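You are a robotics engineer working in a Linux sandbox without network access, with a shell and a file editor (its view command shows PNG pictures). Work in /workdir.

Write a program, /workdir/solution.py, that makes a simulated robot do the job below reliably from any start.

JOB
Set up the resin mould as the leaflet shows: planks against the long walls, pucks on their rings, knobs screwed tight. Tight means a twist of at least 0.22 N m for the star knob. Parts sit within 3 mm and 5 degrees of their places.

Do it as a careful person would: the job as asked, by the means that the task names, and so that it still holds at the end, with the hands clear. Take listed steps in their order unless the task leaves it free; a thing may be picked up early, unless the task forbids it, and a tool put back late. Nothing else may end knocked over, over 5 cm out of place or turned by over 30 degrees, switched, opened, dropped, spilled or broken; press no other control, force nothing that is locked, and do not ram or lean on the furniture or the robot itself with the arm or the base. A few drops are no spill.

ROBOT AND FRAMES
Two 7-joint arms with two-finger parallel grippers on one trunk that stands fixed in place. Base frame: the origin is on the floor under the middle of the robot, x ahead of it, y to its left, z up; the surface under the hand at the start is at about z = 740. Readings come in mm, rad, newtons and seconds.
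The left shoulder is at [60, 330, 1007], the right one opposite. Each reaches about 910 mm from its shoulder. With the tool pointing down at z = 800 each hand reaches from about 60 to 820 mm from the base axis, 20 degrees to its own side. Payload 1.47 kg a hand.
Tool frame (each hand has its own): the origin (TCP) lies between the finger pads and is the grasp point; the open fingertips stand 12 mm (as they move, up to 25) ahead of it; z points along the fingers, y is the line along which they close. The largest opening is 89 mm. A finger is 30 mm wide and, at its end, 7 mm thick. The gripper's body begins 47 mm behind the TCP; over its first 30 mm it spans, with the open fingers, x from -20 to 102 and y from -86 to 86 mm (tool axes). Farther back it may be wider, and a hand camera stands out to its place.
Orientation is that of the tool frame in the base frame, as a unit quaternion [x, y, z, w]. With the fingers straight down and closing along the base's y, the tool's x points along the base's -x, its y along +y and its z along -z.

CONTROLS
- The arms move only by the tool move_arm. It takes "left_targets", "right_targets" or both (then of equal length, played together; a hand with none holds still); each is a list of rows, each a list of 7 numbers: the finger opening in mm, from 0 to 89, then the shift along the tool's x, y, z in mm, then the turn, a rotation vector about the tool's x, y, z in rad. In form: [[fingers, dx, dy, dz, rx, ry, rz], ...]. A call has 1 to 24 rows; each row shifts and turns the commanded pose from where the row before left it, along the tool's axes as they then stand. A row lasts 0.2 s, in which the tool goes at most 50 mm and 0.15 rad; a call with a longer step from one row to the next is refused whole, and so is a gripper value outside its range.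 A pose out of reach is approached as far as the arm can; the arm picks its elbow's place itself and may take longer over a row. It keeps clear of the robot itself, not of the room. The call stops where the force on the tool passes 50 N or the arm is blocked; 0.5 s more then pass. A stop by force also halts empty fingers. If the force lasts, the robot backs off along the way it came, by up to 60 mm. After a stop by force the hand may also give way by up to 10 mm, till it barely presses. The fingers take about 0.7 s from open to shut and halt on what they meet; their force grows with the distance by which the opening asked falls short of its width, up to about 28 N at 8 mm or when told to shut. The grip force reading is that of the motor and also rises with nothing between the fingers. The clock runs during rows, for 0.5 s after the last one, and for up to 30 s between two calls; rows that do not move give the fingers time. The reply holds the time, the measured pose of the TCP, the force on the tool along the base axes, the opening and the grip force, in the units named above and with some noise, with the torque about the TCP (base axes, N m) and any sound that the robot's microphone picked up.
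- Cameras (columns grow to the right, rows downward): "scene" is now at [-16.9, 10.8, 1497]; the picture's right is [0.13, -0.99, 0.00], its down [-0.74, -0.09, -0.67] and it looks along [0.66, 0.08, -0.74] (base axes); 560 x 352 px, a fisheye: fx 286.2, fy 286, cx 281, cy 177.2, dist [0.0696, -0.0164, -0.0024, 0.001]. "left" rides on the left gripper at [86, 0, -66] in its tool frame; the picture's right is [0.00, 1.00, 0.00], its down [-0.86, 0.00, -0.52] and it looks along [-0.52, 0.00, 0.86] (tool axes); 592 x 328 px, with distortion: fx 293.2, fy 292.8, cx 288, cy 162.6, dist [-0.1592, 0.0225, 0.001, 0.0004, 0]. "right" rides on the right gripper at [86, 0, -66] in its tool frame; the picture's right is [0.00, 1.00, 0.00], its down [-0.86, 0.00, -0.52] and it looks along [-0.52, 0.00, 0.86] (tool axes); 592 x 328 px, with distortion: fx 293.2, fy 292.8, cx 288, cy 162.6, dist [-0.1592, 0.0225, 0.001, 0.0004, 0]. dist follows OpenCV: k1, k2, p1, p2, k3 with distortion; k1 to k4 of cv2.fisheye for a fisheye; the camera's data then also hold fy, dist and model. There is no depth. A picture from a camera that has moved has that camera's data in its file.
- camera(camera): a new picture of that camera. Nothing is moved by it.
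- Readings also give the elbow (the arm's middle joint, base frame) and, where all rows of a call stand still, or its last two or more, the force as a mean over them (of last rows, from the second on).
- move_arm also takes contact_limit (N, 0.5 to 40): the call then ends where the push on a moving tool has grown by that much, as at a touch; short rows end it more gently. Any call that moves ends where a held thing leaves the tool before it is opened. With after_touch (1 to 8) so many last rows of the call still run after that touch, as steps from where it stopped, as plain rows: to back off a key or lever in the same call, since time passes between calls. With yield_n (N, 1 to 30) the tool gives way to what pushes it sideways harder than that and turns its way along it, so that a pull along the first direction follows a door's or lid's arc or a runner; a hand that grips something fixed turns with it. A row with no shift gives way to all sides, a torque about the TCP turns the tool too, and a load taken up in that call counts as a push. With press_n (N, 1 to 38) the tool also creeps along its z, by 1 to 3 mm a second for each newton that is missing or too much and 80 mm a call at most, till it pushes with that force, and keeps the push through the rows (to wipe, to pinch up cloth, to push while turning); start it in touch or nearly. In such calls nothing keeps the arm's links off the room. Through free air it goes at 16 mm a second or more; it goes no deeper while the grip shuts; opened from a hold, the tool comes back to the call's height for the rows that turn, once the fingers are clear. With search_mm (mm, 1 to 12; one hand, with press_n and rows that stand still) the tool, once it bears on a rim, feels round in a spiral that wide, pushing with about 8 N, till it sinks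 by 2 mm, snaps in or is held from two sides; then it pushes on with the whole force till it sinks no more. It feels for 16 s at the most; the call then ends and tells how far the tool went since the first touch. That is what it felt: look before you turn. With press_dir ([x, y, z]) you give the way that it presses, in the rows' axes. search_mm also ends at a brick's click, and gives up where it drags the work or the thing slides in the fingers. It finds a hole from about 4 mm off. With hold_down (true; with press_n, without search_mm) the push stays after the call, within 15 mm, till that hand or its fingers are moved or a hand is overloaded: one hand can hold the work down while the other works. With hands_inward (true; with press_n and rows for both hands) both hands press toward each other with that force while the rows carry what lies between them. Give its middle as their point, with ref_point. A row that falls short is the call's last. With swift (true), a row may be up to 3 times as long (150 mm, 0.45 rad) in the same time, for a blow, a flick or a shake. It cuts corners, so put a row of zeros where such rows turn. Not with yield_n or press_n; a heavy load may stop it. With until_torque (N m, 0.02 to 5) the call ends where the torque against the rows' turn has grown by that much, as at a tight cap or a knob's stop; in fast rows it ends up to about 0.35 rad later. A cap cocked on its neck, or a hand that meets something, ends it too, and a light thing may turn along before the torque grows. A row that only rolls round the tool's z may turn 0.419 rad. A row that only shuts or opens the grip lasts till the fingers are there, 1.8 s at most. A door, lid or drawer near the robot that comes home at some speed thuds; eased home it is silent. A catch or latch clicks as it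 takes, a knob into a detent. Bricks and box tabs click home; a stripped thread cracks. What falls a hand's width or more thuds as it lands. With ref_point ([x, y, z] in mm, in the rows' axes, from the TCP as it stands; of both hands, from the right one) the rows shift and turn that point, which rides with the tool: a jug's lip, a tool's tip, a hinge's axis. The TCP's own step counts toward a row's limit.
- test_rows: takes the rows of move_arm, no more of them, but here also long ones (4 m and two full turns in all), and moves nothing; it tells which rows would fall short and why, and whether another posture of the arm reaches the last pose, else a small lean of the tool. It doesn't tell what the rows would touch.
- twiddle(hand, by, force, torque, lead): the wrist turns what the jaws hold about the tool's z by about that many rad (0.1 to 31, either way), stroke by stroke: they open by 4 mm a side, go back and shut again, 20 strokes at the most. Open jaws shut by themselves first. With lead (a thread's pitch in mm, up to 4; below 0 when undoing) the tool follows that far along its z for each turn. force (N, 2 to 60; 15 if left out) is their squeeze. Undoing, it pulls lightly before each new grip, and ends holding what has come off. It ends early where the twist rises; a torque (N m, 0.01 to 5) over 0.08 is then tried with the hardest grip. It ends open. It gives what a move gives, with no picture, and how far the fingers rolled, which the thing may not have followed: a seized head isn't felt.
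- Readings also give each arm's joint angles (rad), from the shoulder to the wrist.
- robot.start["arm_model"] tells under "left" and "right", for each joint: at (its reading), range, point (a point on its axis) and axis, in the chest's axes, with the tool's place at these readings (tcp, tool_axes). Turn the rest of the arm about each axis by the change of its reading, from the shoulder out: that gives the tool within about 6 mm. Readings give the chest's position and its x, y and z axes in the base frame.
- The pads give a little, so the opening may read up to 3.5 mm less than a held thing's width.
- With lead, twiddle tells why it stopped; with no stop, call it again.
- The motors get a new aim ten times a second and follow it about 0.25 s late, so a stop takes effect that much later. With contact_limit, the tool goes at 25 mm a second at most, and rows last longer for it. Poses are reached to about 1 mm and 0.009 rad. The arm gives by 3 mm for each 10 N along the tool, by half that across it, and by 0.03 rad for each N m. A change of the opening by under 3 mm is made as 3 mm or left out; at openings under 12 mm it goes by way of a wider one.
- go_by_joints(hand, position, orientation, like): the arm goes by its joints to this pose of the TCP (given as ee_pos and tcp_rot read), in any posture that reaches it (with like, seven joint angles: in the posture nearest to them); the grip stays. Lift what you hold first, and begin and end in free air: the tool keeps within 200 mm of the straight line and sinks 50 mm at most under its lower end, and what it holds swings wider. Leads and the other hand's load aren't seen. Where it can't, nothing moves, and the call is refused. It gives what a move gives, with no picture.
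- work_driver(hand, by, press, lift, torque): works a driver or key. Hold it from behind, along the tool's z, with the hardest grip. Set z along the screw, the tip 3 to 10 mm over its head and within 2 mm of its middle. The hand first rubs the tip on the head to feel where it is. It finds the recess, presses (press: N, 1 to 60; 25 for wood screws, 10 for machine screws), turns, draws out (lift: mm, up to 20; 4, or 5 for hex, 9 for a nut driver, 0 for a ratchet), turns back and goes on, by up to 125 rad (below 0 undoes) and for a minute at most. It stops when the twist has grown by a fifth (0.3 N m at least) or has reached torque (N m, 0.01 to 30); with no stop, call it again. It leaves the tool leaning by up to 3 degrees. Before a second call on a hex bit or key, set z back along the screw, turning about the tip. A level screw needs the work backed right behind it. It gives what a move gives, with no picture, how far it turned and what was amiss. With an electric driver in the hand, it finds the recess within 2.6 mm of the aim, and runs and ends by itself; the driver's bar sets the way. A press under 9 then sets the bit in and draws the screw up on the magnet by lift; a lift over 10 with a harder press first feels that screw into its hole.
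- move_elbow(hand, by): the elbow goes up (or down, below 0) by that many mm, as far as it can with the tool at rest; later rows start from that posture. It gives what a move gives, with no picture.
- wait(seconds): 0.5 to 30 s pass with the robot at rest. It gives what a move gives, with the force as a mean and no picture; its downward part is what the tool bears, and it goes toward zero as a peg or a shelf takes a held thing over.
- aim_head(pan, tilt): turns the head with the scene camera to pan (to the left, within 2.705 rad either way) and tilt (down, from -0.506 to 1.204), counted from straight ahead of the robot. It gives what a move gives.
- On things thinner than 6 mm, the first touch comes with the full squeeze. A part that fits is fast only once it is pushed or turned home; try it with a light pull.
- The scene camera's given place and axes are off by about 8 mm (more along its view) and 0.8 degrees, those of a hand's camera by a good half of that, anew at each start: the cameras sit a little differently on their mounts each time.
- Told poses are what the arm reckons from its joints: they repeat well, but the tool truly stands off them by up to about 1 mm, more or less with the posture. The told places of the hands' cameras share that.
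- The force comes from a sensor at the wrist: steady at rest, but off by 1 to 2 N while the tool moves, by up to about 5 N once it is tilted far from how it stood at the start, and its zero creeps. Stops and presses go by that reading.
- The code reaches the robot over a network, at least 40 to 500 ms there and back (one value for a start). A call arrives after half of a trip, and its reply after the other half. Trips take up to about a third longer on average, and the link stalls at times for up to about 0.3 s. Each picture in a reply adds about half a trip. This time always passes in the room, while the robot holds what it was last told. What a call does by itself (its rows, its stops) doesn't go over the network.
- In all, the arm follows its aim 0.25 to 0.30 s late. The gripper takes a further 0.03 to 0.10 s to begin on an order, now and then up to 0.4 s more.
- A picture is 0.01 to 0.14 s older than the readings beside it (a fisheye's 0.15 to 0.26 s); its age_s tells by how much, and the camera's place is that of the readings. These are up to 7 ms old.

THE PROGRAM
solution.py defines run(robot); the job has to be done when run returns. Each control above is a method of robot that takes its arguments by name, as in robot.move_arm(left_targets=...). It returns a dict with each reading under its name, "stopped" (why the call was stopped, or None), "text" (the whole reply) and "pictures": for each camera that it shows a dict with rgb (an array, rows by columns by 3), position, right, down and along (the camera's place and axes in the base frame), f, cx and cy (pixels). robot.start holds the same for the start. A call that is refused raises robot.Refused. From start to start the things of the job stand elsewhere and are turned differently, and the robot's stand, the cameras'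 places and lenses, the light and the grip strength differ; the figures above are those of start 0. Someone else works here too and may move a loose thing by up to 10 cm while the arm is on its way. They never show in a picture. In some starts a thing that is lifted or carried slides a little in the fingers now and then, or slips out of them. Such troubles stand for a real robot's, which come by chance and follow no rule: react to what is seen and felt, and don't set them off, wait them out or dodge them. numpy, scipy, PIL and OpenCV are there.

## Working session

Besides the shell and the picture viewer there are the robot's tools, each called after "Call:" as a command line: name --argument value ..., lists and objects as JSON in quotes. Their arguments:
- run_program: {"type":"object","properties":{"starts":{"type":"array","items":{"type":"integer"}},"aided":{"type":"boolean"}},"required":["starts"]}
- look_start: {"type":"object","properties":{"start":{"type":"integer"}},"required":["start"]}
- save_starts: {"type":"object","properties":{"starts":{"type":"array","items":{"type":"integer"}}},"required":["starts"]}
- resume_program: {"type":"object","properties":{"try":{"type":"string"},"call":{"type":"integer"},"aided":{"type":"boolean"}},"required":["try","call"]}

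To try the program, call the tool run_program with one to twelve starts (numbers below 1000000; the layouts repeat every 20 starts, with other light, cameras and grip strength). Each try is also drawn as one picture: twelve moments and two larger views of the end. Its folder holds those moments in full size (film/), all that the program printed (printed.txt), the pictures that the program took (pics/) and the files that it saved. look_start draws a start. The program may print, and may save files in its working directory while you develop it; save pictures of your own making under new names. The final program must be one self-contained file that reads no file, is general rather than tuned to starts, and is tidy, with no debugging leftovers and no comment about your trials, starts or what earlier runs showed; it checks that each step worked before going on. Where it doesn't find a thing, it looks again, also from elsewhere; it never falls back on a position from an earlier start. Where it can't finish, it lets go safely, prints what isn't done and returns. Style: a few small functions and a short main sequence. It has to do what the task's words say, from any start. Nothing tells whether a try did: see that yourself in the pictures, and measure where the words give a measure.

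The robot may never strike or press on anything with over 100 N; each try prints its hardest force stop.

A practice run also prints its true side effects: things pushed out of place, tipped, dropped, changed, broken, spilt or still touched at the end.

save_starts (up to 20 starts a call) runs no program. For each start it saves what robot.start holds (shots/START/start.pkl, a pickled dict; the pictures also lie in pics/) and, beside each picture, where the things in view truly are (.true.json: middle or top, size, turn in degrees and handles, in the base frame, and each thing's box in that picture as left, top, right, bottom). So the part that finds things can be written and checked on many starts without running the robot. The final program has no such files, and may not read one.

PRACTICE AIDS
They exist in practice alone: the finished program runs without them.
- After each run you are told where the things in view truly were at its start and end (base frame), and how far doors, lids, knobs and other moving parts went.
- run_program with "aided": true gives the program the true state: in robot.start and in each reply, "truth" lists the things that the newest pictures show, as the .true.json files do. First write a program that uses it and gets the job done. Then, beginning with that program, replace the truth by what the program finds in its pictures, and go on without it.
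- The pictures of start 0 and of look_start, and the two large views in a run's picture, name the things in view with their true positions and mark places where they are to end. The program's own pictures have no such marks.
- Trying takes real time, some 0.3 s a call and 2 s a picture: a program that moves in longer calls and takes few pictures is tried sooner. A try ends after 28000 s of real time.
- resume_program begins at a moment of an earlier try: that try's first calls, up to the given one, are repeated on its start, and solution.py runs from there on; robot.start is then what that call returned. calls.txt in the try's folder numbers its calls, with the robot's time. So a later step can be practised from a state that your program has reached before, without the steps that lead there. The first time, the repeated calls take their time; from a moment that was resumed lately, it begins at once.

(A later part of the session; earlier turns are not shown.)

```bash
cd /workdir; cat dev/p1_geometry.py dev/p2_vision.py
```

```text
"""Sets up the resin mould: walls, planks, bow tie, pucks, clamp bars and star knobs, in the leaflet's order.

Lengths are in mm and angles in degrees. A pose is a 4x4 matrix. A part's frame lies in the middle of its
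underside, x along its length. The hand's frame is the tool's, turned so that z points up to the wrist.
"""
from dataclasses import dataclass, field, replace
from functools import cached_property
from itertools import chain, islice, product

import cv2
import numpy as np
from numpy.linalg import inv, norm
from scipy import ndimage
from scipy.spatial.transform import Rotation

TABLE = 740.0


class Trouble(Exception):
    """An attempt at a step failed."""


# ---------------------------------------------------------------- poses and boxes

def frame(x=0.0, y=0.0, z=0.0, yaw=0.0, pitch=0.0, roll=0.0):
    pose = np.eye(4)
    pose[:3, :3] = Rotation.from_euler("ZYX", [yaw, pitch, roll], degrees=True).as_matrix()
    pose[:3, 3] = x, y, z
    return pose


def numbers(pose):
    """The arguments of frame() that give this pose."""
    return np.r_[pose[:3, 3], Rotation.from_matrix(pose[:3, :3]).as_euler("ZYX", degrees=True)]


def apply(pose, points):
    return np.asarray(points, float) @ pose[:3, :3].T + pose[:3, 3]


def wrap(angle):
    return (angle + 180.0) % 360.0 - 180.0


def unit(vectors):
    return vectors / (norm(vectors, axis=-1, keepdims=True) + 1e-12)


def box(x0, x1, y0, y1, z0, z1):
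    """A box, as the matrix that maps the cube from -1 to 1 onto it."""
    middle = frame((x0 + x1) / 2, (y0 + y1) / 2, (z0 + z1) / 2)
    return middle @ np.diag([abs(x1 - x0) / 2, abs(y1 - y0) / 2, abs(z1 - z0) / 2, 1])


def gap(some, others):
    """The least distance between two sets of boxes, below 0 where they overlap."""
    a, b = np.broadcast_arrays(np.array(some)[:, None], np.array(others)[None])
    sides = np.concatenate([a[..., :3, :3], b[..., :3, :3]], -1).swapaxes(-1, -2)
    crossed = np.cross(sides[..., :3, None, :], sides[..., None, 3:, :]).reshape(*a.shape[:2], 9, 3)
    axes = unit(np.concatenate([sides, crossed + 1e-6], -2))
    apart = np.abs(axes @ (a - b)[..., :3, 3:]).sum(-1) - np.abs(axes @ sides.swapaxes(-1, -2)).sum(-1)
    return apart.max(-1).min()


def hidden(points, eye, boxes):
    """Which of the points a box hides from the eye."""
    result = np.zeros(len(points), bool)
    for to_cube in map(inv, boxes):
        start = apply(to_cube, eye)
        step = apply(to_cube, points) - start + 1e-9
        low, high = (-1 - start) / step, (1 - start) / step
        enter, leave = np.minimum(low, high).max(1), np.maximum(low, high).min(1)
        result |= (enter < leave) & (enter < 0.995) & (leave > 0)
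    return result


def tip_reach(opening):
    """How far the fingertips stand ahead of the grasp point."""
    return np.sqrt(55.0 ** 2 - (opening / 2 - 9) ** 2) - 30


def hand_boxes(opening):
    """Pads, finger backs, knuckles and links, then the gripper's body and its camera."""
    pad, tip = opening / 2, -tip_reach(opening)
    finger = [(15, 0, 7, 0, 38), (12, 7, 13.5, 10, 38), (15, 0, 18, 38, 55), (9, 18, 52, 54, 95)]
    boxes = [box(-x, x, side * (pad + y0), side * (pad + y1), tip + z0, tip + z1)
             for x, y0, y1, z0, z1 in finger for side in (1, -1)]
    return np.array(boxes + [box(-22, 32, -56, 56, 47, 80), box(-56, 40, -56, 56, 78, 250),
                             box(70, 104, -18, 18, 58, 110)])


# ---------------------------------------------------------------- the parts

def rectangle(length, width):
    return np.array([(1, -1), (1, 1), (-1, 1), (-1, -1)]) * (length / 2, width / 2)


def circle(radius, x=0.0, y=0.0, lobes=0.0):
    angle = np.linspace(0, 2 * np.pi, 48, endpoint=False)
    return (radius + lobes * np.cos(6 * angle))[:, None] * np.c_[np.cos(angle), np.sin(angle)] + (x, y)


def plank_outline(right, left):
    """The straight edge, and the live edge with its widths at even steps to the right and left of the pocket."""
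    stations = np.linspace(119.3, 10.5, len(right))
    return np.vstack([[(119.3, -26)], np.c_[stations, right], [(14.7, 7.3), (-14.7, 7.3)],
                      np.c_[-stations[::-1], left], [(-119.3, -26)]])


@dataclass(eq=False)
class Kind:
    name: str
    outline: np.ndarray         # of the top face, anticlockwise
    height: float
    colour: tuple               # ranges of purple, blue and brightness against the table's green
    turn: float = 180           # the least turn that leaves it unchanged
    foot: float = 0.0           # the height at which its sides end
    plain: bool = True          # whether its sides have the colour of its top
    holes: list = field(default_factory=list)

    @property
    def half(self):
        return self.outline.max(0)


RED = (0.58, 9), (-9, -0.15), (-9, 9)
WHITE = (0.15, 0.6), (-0.28, 0.15), (0.2, 9)
SLOT = np.array([(132.5, 6), (132.5, 2), (119.5, 2), (119.5, 6)])
GROOVE = np.array([(82.5, 144.5), (69.5, 144.5), (69.5, 132.5)])
GROOVES = np.vstack([GROOVE, GROOVE[::-1] * (-1, 1), -GROOVE, GROOVE[::-1] * (1, -1)])
RINGS = [circle(14.5, x, -6) for x in (68, -68)]
BASE = Kind("base", rectangle(240, 320), 18, WHITE, plain=False, holes=[GROOVES, rectangle(139, 239)])
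LEAFLET = Kind("leaflet", rectangle(420, 30), 0, WHITE)
LONG_WALL = Kind("long wall", np.vstack([[(144, -6), (144, 6)], SLOT, SLOT[::-1] * (-1, 1), [(-144, 6), (-144, -6)]]),
                 41.3, RED, turn=360)
SHORT_WALL = Kind("short wall", rectangle(147, 12), 41.3, RED)
PALE_PLANK = Kind("pale plank", plank_outline([15, 14.3, 13.6, 15.6, 18.6, 21, 25.8, 26.2, 25.6, 26],
                                              [25.4, 24.6, 20.7, 19.2, 19.1, 18.3, 18.5, 19.3, 18.7, 19]),
                  20, ((0.1, 0.55), (-0.9, -0.22), (0.33, 9)), turn=360, plain=False, holes=RINGS)
DARK_PLANK = Kind("dark plank", plank_outline([18.6, 19.8, 19.1, 19, 19.1, 18.6, 19.8, 21.7, 24.1, 26],
                                              [25.5, 26.4, 26, 24.5, 21.5, 17.2, 15, 13.7, 13.3, 15]),
                  20, ((0.25, 0.9), (-1.0, -0.18), (-9, 0.4)), turn=360, plain=False, holes=RINGS)
BOW_TIE = Kind("bow tie", np.array([(36, -14), (36, 14), (0, 6), (-36, 14), (-36, -14), (0, -6)]), 16,
               ((0.45, 9), (-9, -0.3), (-9, 0.5)))
PUCK = Kind("puck", circle(13.3), 17, ((-9, 9), (0.35, 9), (-9, 9)), turn=15, foot=0.8)
BAR = Kind("clamp bar", rectangle(244, 28), 14, ((0.22, 0.65), (-0.2, 0.2), (0.05, 9)), plain=False,
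           holes=[circle(4.8, x) for x in (105, -105)])
KNOB = Kind("star knob", circle(15.9, lobes=-1.4), 21, ((0.15, 0.75), (-0.3, 0.3), (-9, -0.1)),
            turn=60, foot=8.0, holes=[circle(5.15)[4::8]])
FALLEN = {wall: [Kind("lying " + wall.name, rectangle(2 * wall.half[0], 41.5), 11.5, RED)]
          for wall in (LONG_WALL, SHORT_WALL)}
STUDS = [(x, y) for x in (105, -105) for y in (68, -68)]
STUD_TOP = 81.0


@dataclass(eq=False)
class Part:
    kind: Kind
    pose: np.ndarray
    score: float = 1.0                              # how well the pictures showed it
    fitted: list = field(default_factory=list)      # parts that sit in it, with poses in its frame

    def is_a(self, kind):
        return self.kind is kind or self.kind in FALLEN.get(kind, [])

    def area(self, margin=0.0):
        """The corners of its place on the table."""
        return apply(self.pose, np.c_[rectangle(*2 * (self.kind.half + margin)), np.zeros(4)])[:, :2]

    def boxes(self):
        x, y = self.kind.half
        if self.kind is LEAFLET:
            facing = frame(yaw=0 if self.pose[:2, 1] @ self.pose[:2, 3] > 0 else 180)
            return [self.pose @ facing @ frame(0, -y, 0, roll=-22) @ box(-x, x, 0, 6, 0, 300)]
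        boxes = [box(-x, x, -y, y, 0, self.kind.height)]
        if self.kind is BASE:
            boxes += [box(x - 4, x + 4, y - 4, y + 4, 0, STUD_TOP) for x, y in STUDS]
        return list(self.pose @ np.array(boxes + boxes_of(self.fitted)))


def boxes_of(parts):
    return [b for part in parts for b in part.boxes()]


# ---------------------------------------------------------------- seeing

ON_TABLE = np.array([4, 4, 0, 2.5, 0, 0])       # how far a first guess at a pose may be off, in frame()'s terms
MOUNT = np.array([4, 4, 4, 0.6, 0.6, 0.6])


def camera_pose(data):
    pose = frame(*data["position"])
    pose[:3, :3] = Rotation.from_matrix(np.c_[data["right"], data["down"], data["along"]]).as_matrix()
    return pose


def sample(image, pixels):
    pixels = pixels.astype(np.float32)
    return cv2.remap(image, pixels[..., 0], pixels[..., 1], cv2.INTER_CUBIC, borderMode=cv2.BORDER_REPLICATE)


class Picture:
    def __init__(self, data, pose, hand=None, opening=0.0):
        self.data, self.pose, self.hand = data, pose, hand
        self.rgb = data["rgb"].astype(np.float32)
        self.light = 330 * (self.rgb / 255) ** 1.5
        self.fingers = [] if hand is None else list(hand @ hand_boxes(opening)[:8])

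    def project(self, points, shift=np.eye(4)):
        """The pixels of points, with the camera shifted on its mount."""
        local, k = apply(inv(self.pose @ shift), points), self.data["dist"]
        flat = local[..., :2] / np.maximum(local[..., 2:], 1e-3)
        r2 = np.clip((flat ** 2).sum(-1, keepdims=True), 1e-12, 100)
        if self.data["model"] == "fisheye":
            angle = np.arctan(np.sqrt(r2))
            flat = flat * angle * np.polyval([*k[::-1], 1], angle ** 2) / np.sqrt(r2)
        else:
            skew = np.array([k[3], k[2]])
            flat = flat * (np.polyval([k[4], k[1], k[0], 1], r2) + 2 * (flat @ skew)[..., None]) + r2 * skew
        return flat * (self.data["f"], self.data["fy"]) + (self.data["cx"], self.data["cy"])

    def sees(self, points, boxes=()):
        pixels = self.project(points)
        seen = ((pixels > 3) & (pixels < np.array(self.rgb.shape[1::-1]) - 4)).all(1)
        seen[seen] = ~hidden(points[seen], self.pose[:3, 3], self.fingers + list(boxes))
        return seen

    @cached_property
    def green(self):
        red, green, blue = cv2.split(cv2.blur(self.rgb, (3, 3)))
        return (red * blue < 0.84 * green ** 2) & (green > red) & (green > 0.88 * blue) & (green > 35)

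    @cached_property
    def colours(self):
        """How much more purple, blue and bright each pixel is than the table's green around it."""
        logs = np.log(cv2.GaussianBlur(self.rgb, (0, 0), 0.6) + 2)
        sums = np.dstack([logs, np.ones(logs.shape[:2])]) * self.green[..., None]
        sums = cv2.GaussianBlur(sums, (0, 0), 40) + 0.02 * sums.mean((0, 1)) + 1e-9
        return (logs - sums[..., :3] / sums[..., 3:]) @ np.array([(1, -2, 1), (-1, 0, 1), (1 / 3, 1 / 3, 1 / 3)]).T

    def shows(self, kind, points):
        """How well the picture has the kind's colour at these points, from 0 to 1."""
        low, high = np.array(kind.colour).T
        match = np.clip(0.5 + np.minimum(self.colours - low, high - self.colours).min(2) / 0.1, 0, 1)
        return ndimage.map_coordinates(match, self.project(points).T[::-1], order=1)

    def edge_profiles(self, pixels, normals, reach):
        """The strength of edges across each pixel, at half-pixel steps up to reach on either side."""
        across = np.arange(-reach - 0.5, reach + 0.6, 0.5)[:, None] * normals[:, None]
        along = normals[:, None, ::-1] * (1, -1)
        strip = sum(sample(self.light, pixels[:, None] + across + step * along) for step in (-1.2, 0, 1.2)) / 3
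        return norm(strip[:, 2:] - strip[:, :-2], axis=2)


def rim(outline, spacing):
    """Evenly spread points on an outline and its directions there."""
    corners = np.vstack([outline, outline[:1]])
    lengths = np.r_[0, np.cumsum(norm(np.diff(corners, axis=0), axis=1))]
    count = round(lengths[-1] / spacing)
    stations = (np.arange(count) + 0.5) * lengths[-1] / count
    side = np.searchsorted(lengths, stations) - 1
    directions = unit(corners[side + 1] - corners[side])
    return corners[side] + (stations - lengths[side])[:, None] * directions, directions


def visible_edges(picture, part, boxes):
    """Points on the part's edges that the picture should show and their directions, in the part's frame."""
    points, directions, spacing = [], [], 3.0 if part.kind.half[1] > 100 else 1.5
    for kind, pose in [(part.kind, np.eye(4))] + [(other.kind, other.pose) for other in part.fitted]:
        eye = apply(inv(part.pose @ pose), picture.pose[:3, 3])
        for outline, z in [(kind.outline, kind.foot)] + [(o, kind.height) for o in [kind.outline] + kind.holes]:
            at, along = rim(outline, spacing)
            shown = (((eye[:2] - at) * along[:, ::-1] * (1, -1)).sum(1) > 0.15 * eye[2]) | (z == kind.height)
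            points.append(apply(pose, np.c_[at, np.full(len(at), z)])[shown])
            directions.append(along[shown] @ pose[:3, :2].T)
    points, directions = np.vstack(points), np.vstack(directions)
    seen = picture.sees(apply(part.pose, points), boxes)
    return points[seen], directions[seen]


def edge_evidence(picture, part, state, boxes, reach):
    """For points on a part's edges: the edge profile across each, by how many pixels each entry of the state
    shifts it, and whether it runs along the part."""
    def pixels(state, points):
        return picture.project(apply(part.pose @ frame(*state[:6]), points), frame(*state[6:]))

    points, directions = visible_edges(picture, replace(part, pose=part.pose @ frame(*state[:6])), boxes)
    at = pixels(state, points)
    normals = unit(pixels(state, points + 0.1 * directions) - at)[:, ::-1] * (1, -1)
    slopes = [((pixels(state + 0.01 * step, points) - at) * normals).sum(1) / 0.01 for step in np.eye(12)]
    profiles = picture.edge_profiles(at, normals, reach) if len(at) else np.zeros((0, 4 * reach + 1))
    return profiles, np.array(slopes).T, np.abs(directions[:, 0]) > 0.7


def best_guess(profiles, slopes, weights, spread):
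    """The state that lays most model edges on edges of the picture, by a narrowing random search."""
    random, best = np.random.default_rng(0), np.zeros(12)
    rows, middle = random.choice(len(profiles), 300, p=weights), profiles.shape[1] // 2
    for scale in (1.3, 0.7, 0.35, 0.18, 0.08):
        smooth = ndimage.gaussian_filter1d(profiles / (profiles + 20), 0.5 + 3 * scale, axis=1)
        smooth[:, [0, -1]] = 0
        guesses = best + random.normal(size=(2500, 12)) * spread * scale
        columns = np.clip(np.rint(2 * guesses @ slopes[rows].T).astype(int) + middle, 0, 2 * middle)
        best = guesses[(smooth[rows, columns].mean(1) - 0.002 * ((guesses / spread) ** 2).sum(1)).argmax()]
    return best


def align(pictures, part, spread, boxes=(), mount=np.zeros(6)):
    """Fits a part's edges to pictures. Gives its pose, the share of its edges found and the camera's shift."""
    state, spread, share = np.zeros(12), np.r_[spread, mount] + 1e-4, 0.0
    for reach in (40, 3, 2, 2, 2):
        evidence = [edge_evidence(picture, part, state, boxes, reach) for picture in pictures]
        profiles, slopes, lengthwise = map(np.concatenate, zip(*evidence))
        if len(profiles) < 15:
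            return part.pose, 0.0, np.eye(4)
        votes = 1 / (np.where(lengthwise, lengthwise.sum(), (~lengthwise).sum()) + 20)
        if reach == 40:
            state = best_guess(profiles, slopes, votes / votes.sum(), spread)
            continue
        peak = profiles[:, 1:-1].argmax(1) + 1
        before, top, after = (profiles[np.arange(len(peak)), peak + i] for i in (-1, 0, 1))
        offset = (peak + 0.5 * (before - after) / np.minimum(before - 2 * top + after, -1e-6)) / 2 - reach
        sharp = (top >= np.maximum(before, after)) & (top > 5)
        offset, change = np.where(sharp, offset, 0), np.zeros(12)
        trust = 60 * len(pictures) * votes * sharp * top / (top + 20)
        for _ in range(5):
            weight = trust / (1 + ((offset - slopes @ change) / (0.2 * reach)) ** 2)
            change = np.linalg.solve(slopes.T * weight @ slopes + np.diag(spread ** -2),
                                     slopes.T * weight @ offset - state / spread ** 2)
        state = state + change
        share = np.average(sharp & (np.abs(offset - slopes @ change) < 1.0), weights=votes)
    return part.pose @ frame(*state[:6]), share, frame(*state[6:])


def colour_fit(pictures, part, boxes):
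    """How much better the pictures show a part's colour on its top than around it, 1 at best."""
    points, directions = rim(part.kind.outline, 4.0)
    means = []
    for offset, z, hiding in (-3, part.kind.height, boxes), (5, 0, boxes + part.boxes()):
        probes = apply(part.pose, np.c_[points + offset * directions[:, ::-1] * (1, -1), np.full(len(points), z)])
        shown = np.concatenate([picture.shows(part.kind, probes[picture.sees(probes, hiding)]) for picture in pictures])
        means.append(shown.sum() / (len(shown) + 1))
    return means[0] - means[1]


def refine(pictures, part, boxes):
    """Fits a resting part to pictures, either way round. Gives it anew, with a score for the fit."""
    spread = ON_TABLE * (1.3, 1.3, 0, max(1, 150 / part.kind.half[0]), 0, 0)
    fits = [align(pictures, Part(part.kind, part.pose @ frame(yaw=turn)), spread, boxes)
            for turn in ((0, 180) if part.kind.turn == 360 else (0,))]
    pose, share, _ = max(fits, key=lambda fit: fit[1])
    return Part(part.kind, pose, score=(share + colour_fit(pictures, Part(part.kind, pose), boxes)) / 2)


def table_outline(picture):
    """The corners of the green table top."""
    green = ndimage.binary_opening(picture.green, iterations=2)
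    _, labels, stats, _ = cv2.connectedComponentsWithStats(green.astype(np.uint8))
    green &= stats[labels, cv2.CC_STAT_AREA] > 500
    cells = np.mgrid[0:1400:5, -1200:1200:5, TABLE:TABLE + 1].reshape(3, -1).T
    cells = cells[picture.sees(cells)]
    column, row = np.rint(picture.project(cells)).astype(int).T
    if green[row, column].sum() < 1000:
        raise Trouble("the table is not in sight")
    return cv2.convexHull(cells[green[row, column], :2].astype(np.float32))[:, 0]


class Finder:
    """Lays pictures onto a grid on the table and finds parts there by their colour and outline."""

    def __init__(self, pictures, area, known=(), boxes=(), level=TABLE):
        self.pictures, self.step = pictures, 3.0 if pictures[0].hand is None else 2.0
        corner = area.min(0) - 240
        grid = np.zeros(((area.max(0) + 240 - corner) / self.step).astype(int), np.uint8)
        cv2.fillConvexPoly(grid, ((area - corner) / self.step)[:, ::-1].astype(np.int32), 1)
        self.shape, self.index = grid.shape, np.flatnonzero(grid)
        self.cells = np.c_[np.argwhere(grid) * self.step + corner, np.full(len(self.index), level)]
        self.free = np.ones(len(self.cells), bool)
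        self.seen = [picture.sees(self.cells + (0, 0, 15), boxes) for picture in pictures]
        for part in known:
            self.strike_out(part)

    def strike_out(self, part):
        self.free &= (np.abs(apply(inv(part.pose), self.cells)[:, :2]) > part.kind.half + 3).any(1)
        if part.kind in (BASE, LEAFLET) and self.pictures[0].hand is None:
            self.free &= ~hidden(self.cells, self.pictures[0].pose[:3, 3], part.boxes())

    def template(self, kind, yaws):
        """The grid steps to probes inside and outside the outline at each turn, and the probes' weights."""
        points, directions = rim(kind.outline, max(4.0, kind.half[0] / 20))
        outward = directions[:, ::-1] * (1, -1)
        weights = 1 + np.abs(outward[:, 0]) * (kind.half[0] / kind.half[1] - 1) / 4
        depth = np.resize([4, max(4, kind.half.min() / 8)], len(points))[:, None] * outward
        probes = np.vstack([points - depth, points + 1.5 * depth]) / self.step
        steps = [np.rint(probes @ frame(yaw=yaw)[:2, :2].T).astype(int) @ (self.shape[1], 1) for yaw in yaws]
        return steps, np.r_[weights, -0.6 * weights] / weights.sum()

    def find(self, kind, count, yaws=()):
        levels, match = np.linspace(kind.foot, kind.height, 3) if kind.plain else [kind.height], 0.0045
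        for picture, seen in zip(self.pictures, self.seen):
            match += seen * np.min([picture.shows(kind, self.cells + (0, 0, z)) for z in levels], axis=0)
        match /= sum(self.seen) + 0.01
        grid, found = np.full(np.prod(self.shape), 0.3, np.float32), []
        yaws = yaws or np.arange(0, kind.turn, min(260 / kind.half[0], 15))
        steps, weights = self.template(kind, yaws)
        while len(found) < count and (match * self.free > 0.5).any():
            grid[self.index] = np.where(self.free, match, 0.3)
            starts = np.flatnonzero(match * self.free > 0.5)
            starts = np.random.default_rng(0).permutation(starts)[:2500]
            scores = np.array([grid[self.index[starts, None] + step] @ weights for step in steps])
            if scores.max() < 0.45:
                break
            yaw, start = np.unravel_index(scores.argmax(), scores.shape)
            found.append(Part(kind, frame(*self.cells[starts[start]], yaws[yaw]), score=scores.max()))
            self.strike_out(found[-1])
        return found


def fit_mount(pictures, base, mount):
    """Fits the base and a hand camera's mount to its pictures. Gives the share of edges found and both poses."""
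    def remount(mount):
        for picture in pictures:
            picture.pose = picture.hand @ mount
        return mount

    remount(mount)
    found = Finder(pictures, base.area(55)).find(BASE, 1, [numbers(base.pose)[3]])
    pose, outline = (found + [base])[0].pose, replace(BASE, holes=[])
    for kind, spread in (outline, 1), (outline, 0.6), (BASE, 0.4), (BASE, 0.4):
        pose, share, shift = align(pictures, Part(kind, pose), ON_TABLE * (spread, spread, 0, 0.4, 0, 0), mount=MOUNT)
        mount = remount(mount @ shift)
    return share, pose, mount
```

```bash
cd /workdir; cat dev/p3_hand.py dev/p4_plan.py dev/p5_bench.py
```

```text
# ---------------------------------------------------------------- the arms

FLIP = np.diag([1.0, -1.0, -1.0, 1.0])
ELBOW_UP = [-0.6, -0.5, 0.0, 2.4, 0.0, 1.25, 0.0]       # the joints of either arm at rest


class Hand:
    """One arm with its gripper and camera."""

    def __init__(self, robot, side):
        self.robot, self.side, self.sign = robot, side, 1 if side == "left" else -1
        self.shoulder = np.add(robot.start["chest position"], robot.start["arm_model"][side]["point"][0])
        self.read(robot.start)
        self.grip, self.way = 89.0, None        # the opening asked for, and the plan for the part that it holds
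        self.given_mount = inv(self.pose) @ camera_pose(robot.start["pictures"][side])
        self.mount = self.given_mount

    def read(self, reply):
        tool = frame(*reply[self.side + "_ee_pos"])
        tool[:3, :3] = Rotation.from_quat(reply[self.side + "_tcp_rot"]).as_matrix()
        self.pose = tool @ FLIP
        self.joints = np.array(reply[self.side + "_joint angles"])
        self.opening = reply[self.side + "_opening"]
        self.force = np.array(reply[self.side + "_ft_force"])
        self.torque = np.array(reply[self.side + "_torque"])
        return reply["stopped"]

    def bearing(self, pose):
        x, y = pose[:2, 3] - self.shoulder[:2]
        return np.degrees(np.arctan2(y, x))

    def twist(self, pose):
        """The turn of the last joint: 0 with the camera pointing away from the shoulder."""
        return wrap(np.degrees(np.arctan2(pose[1, 0], pose[0, 0])) - self.bearing(pose))

    def slack(self, pose):
        """How far a pose lies within the arm's stretch and the wrist's ranges, below 0 if it is out of reach."""
        up = pose[:3, 2]
        wrist = pose[:3, 3] + 247 * up - self.shoulder
        wrist -= 76 * unit(wrist - up * (wrist @ up))
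        span, out = norm(wrist), unit(wrist * (1, 1, 0))
        spread = np.arccos(np.clip((351 ** 2 + span ** 2 - 298 ** 2) / (2 * 351 * span), -1, 1))
        bend = np.degrees(np.arctan2(up[2], -up @ out) + np.arcsin(wrist[2] / span) - spread) - 12.7
        return min(643 - span, span - 200, 2 * (bend - 12), 2 * (162 - abs(self.twist(pose))))

    def follow(self, poses, grips=None, **options):
        """Passes through the poses, one a row, and tells why it stopped early."""
        rows = []
        for before, after, grip in zip([self.pose] + poses, poses, grips or [self.grip] * len(poses)):
            step = FLIP @ inv(before) @ after @ FLIP
            rows.append(np.r_[grip, step[:3, 3], Rotation.from_matrix(step[:3, :3]).as_rotvec()].tolist())
        for first in range(0, len(rows), 24):
            stopped = self.read(self.robot.move_arm(**{self.side + "_targets": rows[first:first + 24]}, **options))
            if stopped:
                return stopped
        return None

    def path(self, start, end, step=40.0, turn=7.5):
        """Poses on the straight way between two, turning the way round that the last joint allows."""
        twist = self.twist(start)
        if start is self.pose:
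            last = np.degrees(self.joints[6]) * self.sign
            twist = last + wrap(twist - last)
        change = numbers(end) - numbers(start)
        change[3] = self.twist(end) + self.bearing(end) - twist - self.bearing(start)
        count = int(max(norm(change[:3]) / step, norm(change[3:]) / turn)) + 1
        return [frame(*numbers(start) + change * (i + 1) / count) for i in range(count)]

    def move(self, pose, step=40.0, turn=7.5, **options):
        return self.follow(self.path(self.pose, pose, step, turn), **options)

    def shift(self, x=0.0, y=0.0, z=0.0, **options):
        return self.move(frame(x, y, z) @ self.pose, **options)

    def straighten(self, rest):
        """Brings the elbow back over the line from shoulder to hand, where the arm reaches best."""
        if np.abs(self.joints - ELBOW_UP).max() > 0.6:
            turn = Rotation.from_matrix((rest @ FLIP)[:3, :3]).as_quat()
            self.read(self.robot.go_by_joints(hand=self.side, position=rest[:3, 3].tolist(),
                                              orientation=turn.tolist(), like=ELBOW_UP))

    def set_fingers(self, opening):
        self.grip = float(opening)
        self.follow([self.pose])

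    def boxes(self):
        return list(self.pose @ hand_boxes(self.opening))

    def look(self):
        self.read(self.robot.wait(seconds=0.5))
        data = self.robot.camera(camera=self.side)["pictures"][self.side]
        pose = self.pose.copy()
        pose[:3, :3] = (camera_pose(data) @ inv(self.given_mount))[:3, :3]
        return Picture(data, pose @ self.mount, pose, self.opening)


# ---------------------------------------------------------------- choosing a grasp

# For each kind: how high above its underside the fingers may end, and how far from its middle they may hold it.
HOLDS = {LONG_WALL: ((14, 24), (0, 45, 92)), SHORT_WALL: ((12, 22), (8, 25)), PALE_PLANK: ((3,), (0,)),
         DARK_PLANK: ((3,), (0,)), BOW_TIE: ((2.5,), (0,)), PUCK: ((2.5,), (0,)), BAR: ((2,), (32,)),
         KNOB: ((6,), (0,)), FALLEN[LONG_WALL][0]: ((2,), (-30, -55)), FALLEN[SHORT_WALL][0]: ((2,), (-45,))}
TILTS = 0, 10, 20, 30, 40
CARRY = 97.0                # the height over the table at which a carried part clears the studs


@dataclass
class Plan:
    cost: float
    hand: Hand
    part: Part
    grasp: np.ndarray       # the hand's pose in the part's frame
    opening: float
    start: np.ndarray       # the part's pose before and after, in the turn that suits the grasp
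    goal: np.ndarray
    final: bool = True


def width(kind):
    return {BOW_TIE: 19, PUCK: 28, KNOB: 32}.get(kind, 2 * kind.half[1])


def grasps(kind):
    """Poses of the hand on a part, each with a cost; a tilted hand reaches farther."""
    floors, offsets = HOLDS[kind]
    for flip, floor, offset, tilt in product((0, 180) if kind.turn == 360 else (0,), floors, offsets, TILTS):
        middle, angle = (floor + kind.height) / 2, np.radians(tilt)
        to_tip = (middle - floor - 15 * np.sin(angle)) / np.cos(angle)
        grasp = frame(yaw=flip) @ frame(offset, 0, middle, pitch=-tilt) @ frame(z=tip_reach(width(kind)) - to_tip)
        if to_tip > -3:
            yield tilt / 10 + 0.5 * floors.index(floor) + 2 * offsets.index(offset), grasp


def raised(pose, height):
    return frame(z=height) @ pose


def hover(pose, grasp):
    """The hand's pose when it carries a part over this pose."""
    return raised(pose, TABLE + CARRY - pose[2, 3]) @ grasp


def best_turn(hand, kind, pose, grasp, opening, obstacles, swing=0):
    """Of the poses that are alike for this kind, the one in which the hand is most at ease, with its cost."""
    options = [(np.inf, pose)]
    for turn in np.arange(0, 360, kind.turn):
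        turned = pose @ frame(yaw=turn)
        at = turned @ grasp
        swung = [turned @ frame(yaw=yaw) @ grasp for yaw in {-swing, swing}]
        slack = min(map(hand.slack, swung + [hover(turned, grasp)]))
        if slack > 4:
            room = gap(at @ hand_boxes(opening), obstacles)
            cost = max(0, 35 - slack) / 4 + max(0, 6 - room) ** 2 / 3 + (abs(hand.twist(at)) / 110) ** 2
            options.append((cost if room > -3 else np.inf, turned))
    return min(options, key=lambda option: option[0])


def plan(hands, part, goals, obstacles):
    """The cheapest way to take a part to one of the goals in one grasp, or None.  Each goal comes with a cost."""
    kind, plans = part.kind, []
    for hand, (cost, grasp), (extra, goal) in product(hands, grasps(kind), goals):
        swing = 36 if kind is KNOB and goal[2, 3] > TABLE + 30 else 0
        put, end = best_turn(hand, kind, goal, grasp, width(kind) + 7, obstacles, swing)
        for margin, penalty in ((12, 0), (7, 1.5)) if put < np.inf else ():
            take, start = best_turn(hand, kind, part.pose, grasp, width(kind) + margin, obstacles)
            across = max(0, -hand.sign * part.pose[1, 3]) / 100
            total = cost + put + take + penalty + across + extra
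            plans.append(Plan(total, hand, part, grasp, width(kind) + margin, start, end))
    return min((p for p in plans if p.cost < np.inf), key=lambda p: p.cost, default=None)


def resting_places(kind, base, table, obstacles, in_base=True):
    """Free places for a part on the base's floor and on the table, the handiest first."""
    on_base = [base.pose @ frame(x, 0, 18, yaw) for x in (-25, 25) for yaw in (90, -90)]
    on_table = [base.pose @ frame(x, y, 0, yaw) for x in range(-260, 100, 60) for y in range(-480, 481, 60)
                for yaw in range(0, 360, 45) if yaw < max(kind.turn, 45)]
    on_table.sort(key=lambda pose: norm(pose[:2, 3] - (350, base.pose[1, 3])))
    for pose in (on_base if in_base and kind in (LONG_WALL, SHORT_WALL) else []) + on_table:
        if min(cv2.pointPolygonTest(table, tuple(corner), True) for corner in Part(kind, pose).area()) > 30:
            if gap(Part(kind, raised(pose, 13 * (pose[2, 3] > TABLE + 1))).boxes(), obstacles) > 12:
                yield pose


def plan_with_rest(hands, part, goals, obstacles, places):
    """The first leg of the cheapest way to a goal that sets the part down once and grasps it anew."""
    options = []
    for place in islice(places, 80):
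        first = plan(hands, part, [(0, place)], obstacles)
        second = first and plan(hands, Part(part.kind, place), goals, obstacles)
        if second:
            options.append(replace(first, cost=first.cost + second.cost, final=False))
        if len(options) == 6:
            break
    return min(options, key=lambda p: p.cost, default=None)


# ---------------------------------------------------------------- the bench

STOCK = {LONG_WALL: 2, SHORT_WALL: 2, PALE_PLANK: 1, DARK_PLANK: 1, BAR: 2, LEAFLET: 1, BOW_TIE: 1, PUCK: 4, KNOB: 4}


class Bench:
    """The robot's hands and what it knows of the table and the things on it."""

    def __init__(self, robot):
        self.robot, self.hands = robot, [Hand(robot, side) for side in ("left", "right")]
        self.table = self.base = None
        self.head_shift = np.eye(4)
        self.loose = []         # things on the table

    def other(self, hand):
        return self.hands[hand is self.hands[0]]

    def obstacles(self, but=None):
        return boxes_of(part for part in [self.base] + self.loose if part is not but)

    def travel(self, hand, pose, load=()):
        """Takes a hand from one raised pose to another, by a way that stays in reach and off the leaflet."""
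        leaflet, boxes = boxes_of(p for p in self.loose if p.kind is LEAFLET), np.array([*hand_boxes(89), *load])

        def route(back):
            stops = [frame(*back * unit(hand.shoulder - end[:3, 3])) @ end for end in (hand.pose, pose) if back]
            return [p for leg in zip([hand.pose] + stops, stops + [pose]) for p in hand.path(*leg)]

        def margin(poses):
            room = min(gap(p @ boxes, leaflet) for p in poses) if leaflet else np.inf
            return min(room - 15, *map(hand.slack, poses), 0)

        if hand.follow(max(map(route, (0, 60, 120, 180)), key=margin)):
            raise Trouble(f"the {hand.side} hand was stopped on its way")
        if norm(hand.pose[:3, 3] - pose[:3, 3]) > 6:
            hand.move(pose)

    def park(self, hand):
        rest = frame(340, 520 * hand.sign, 1000, 35 * hand.sign)
        if norm(hand.pose[:3, 3] - rest[:3, 3]) > 20:
            self.travel(hand, rest)
        hand.straighten(rest)

    def overview(self):
        for hand in self.hands:
            self.park(hand)
        self.robot.wait(seconds=0.5)
        data = self.robot.camera(camera="scene")["pictures"]["scene"]
        return Picture(data, camera_pose(data) @ self.head_shift)

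    def find_base(self, picture):
        for base in Finder([picture], self.table).find(BASE, 1):
            pose = align([picture], base, ON_TABLE)[0]
            self.base = Part(BASE, pose @ frame(yaw=0 if pose[0, 0] > 0 else 180))
            return
        raise Trouble("the base is not in sight")

    def track_base(self, picture):
        pose, share, _ = align([picture], self.base, ON_TABLE * 0.4, self.obstacles())
        if share < 0.55:
            raise Trouble("the base is not where it was")
        self.base.pose = pose

    def survey(self, picture):
        """Finds the loose things in a picture of the whole table."""
        finder = Finder([picture], self.table, [self.base], [b for hand in self.hands for b in hand.boxes()])
        used = [part.kind for part in self.base.fitted]
        self.loose = [part for kind, count in STOCK.items() for part in finder.find(kind, count - used.count(kind))]

    def view(self, hand, point, heading, tilt=0.0, distance=260.0):
        """A picture of a point, from as near to the wanted place as the arm reaches."""
        pose = frame(yaw=hand.bearing(frame(*point)) + heading, pitch=-tilt)
        pose[:3, 3] = point - apply(pose, apply(hand.mount, (0, 0, distance)))
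        while hand.slack(pose) < 20 and norm(pose[:2, 3] - hand.shoulder[:2]) > 450:
            pose[:2, 3] -= 10 * unit(pose[:2, 3] - hand.shoulder[:2])
        self.travel(hand, pose)
        return hand.look()

    def calibrate(self, hand):
        """Finds how the hand's camera sits on its mount, and where exactly the base is."""
        views = (-135, 0, 0), (-50, 60, 0), (-50, -60, 0), (0, 0, 30), (60, -50, 0), (140, 50, 0)
        pictures = [self.view(hand, apply(self.base.pose, (-20, y, 18)), heading, tilt) for heading, y, tilt in views]
        self.park(hand)
        for guess in np.vstack([np.zeros(6), np.random.default_rng(0).normal(size=(11, 6)) * MOUNT]):
            share, pose, mount = fit_mount(pictures, self.base, hand.given_mount @ frame(*guess))
            if share > 0.85:
                self.base.pose, hand.mount = pose, mount
                return
        raise Trouble(f"the {hand.side} camera's pictures of the base don't agree")

    def get_ready(self):
        self.robot.aim_head(pan=0.0, tilt=0.93)
        picture = self.overview()
        self.table = table_outline(picture)
        self.find_base(picture)
        self.survey(picture)
        for hand in self.hands:
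            self.calibrate(hand)
        self.head_shift = self.head_shift @ align([picture], self.base, np.zeros(6), mount=2 * MOUNT)[2]
```

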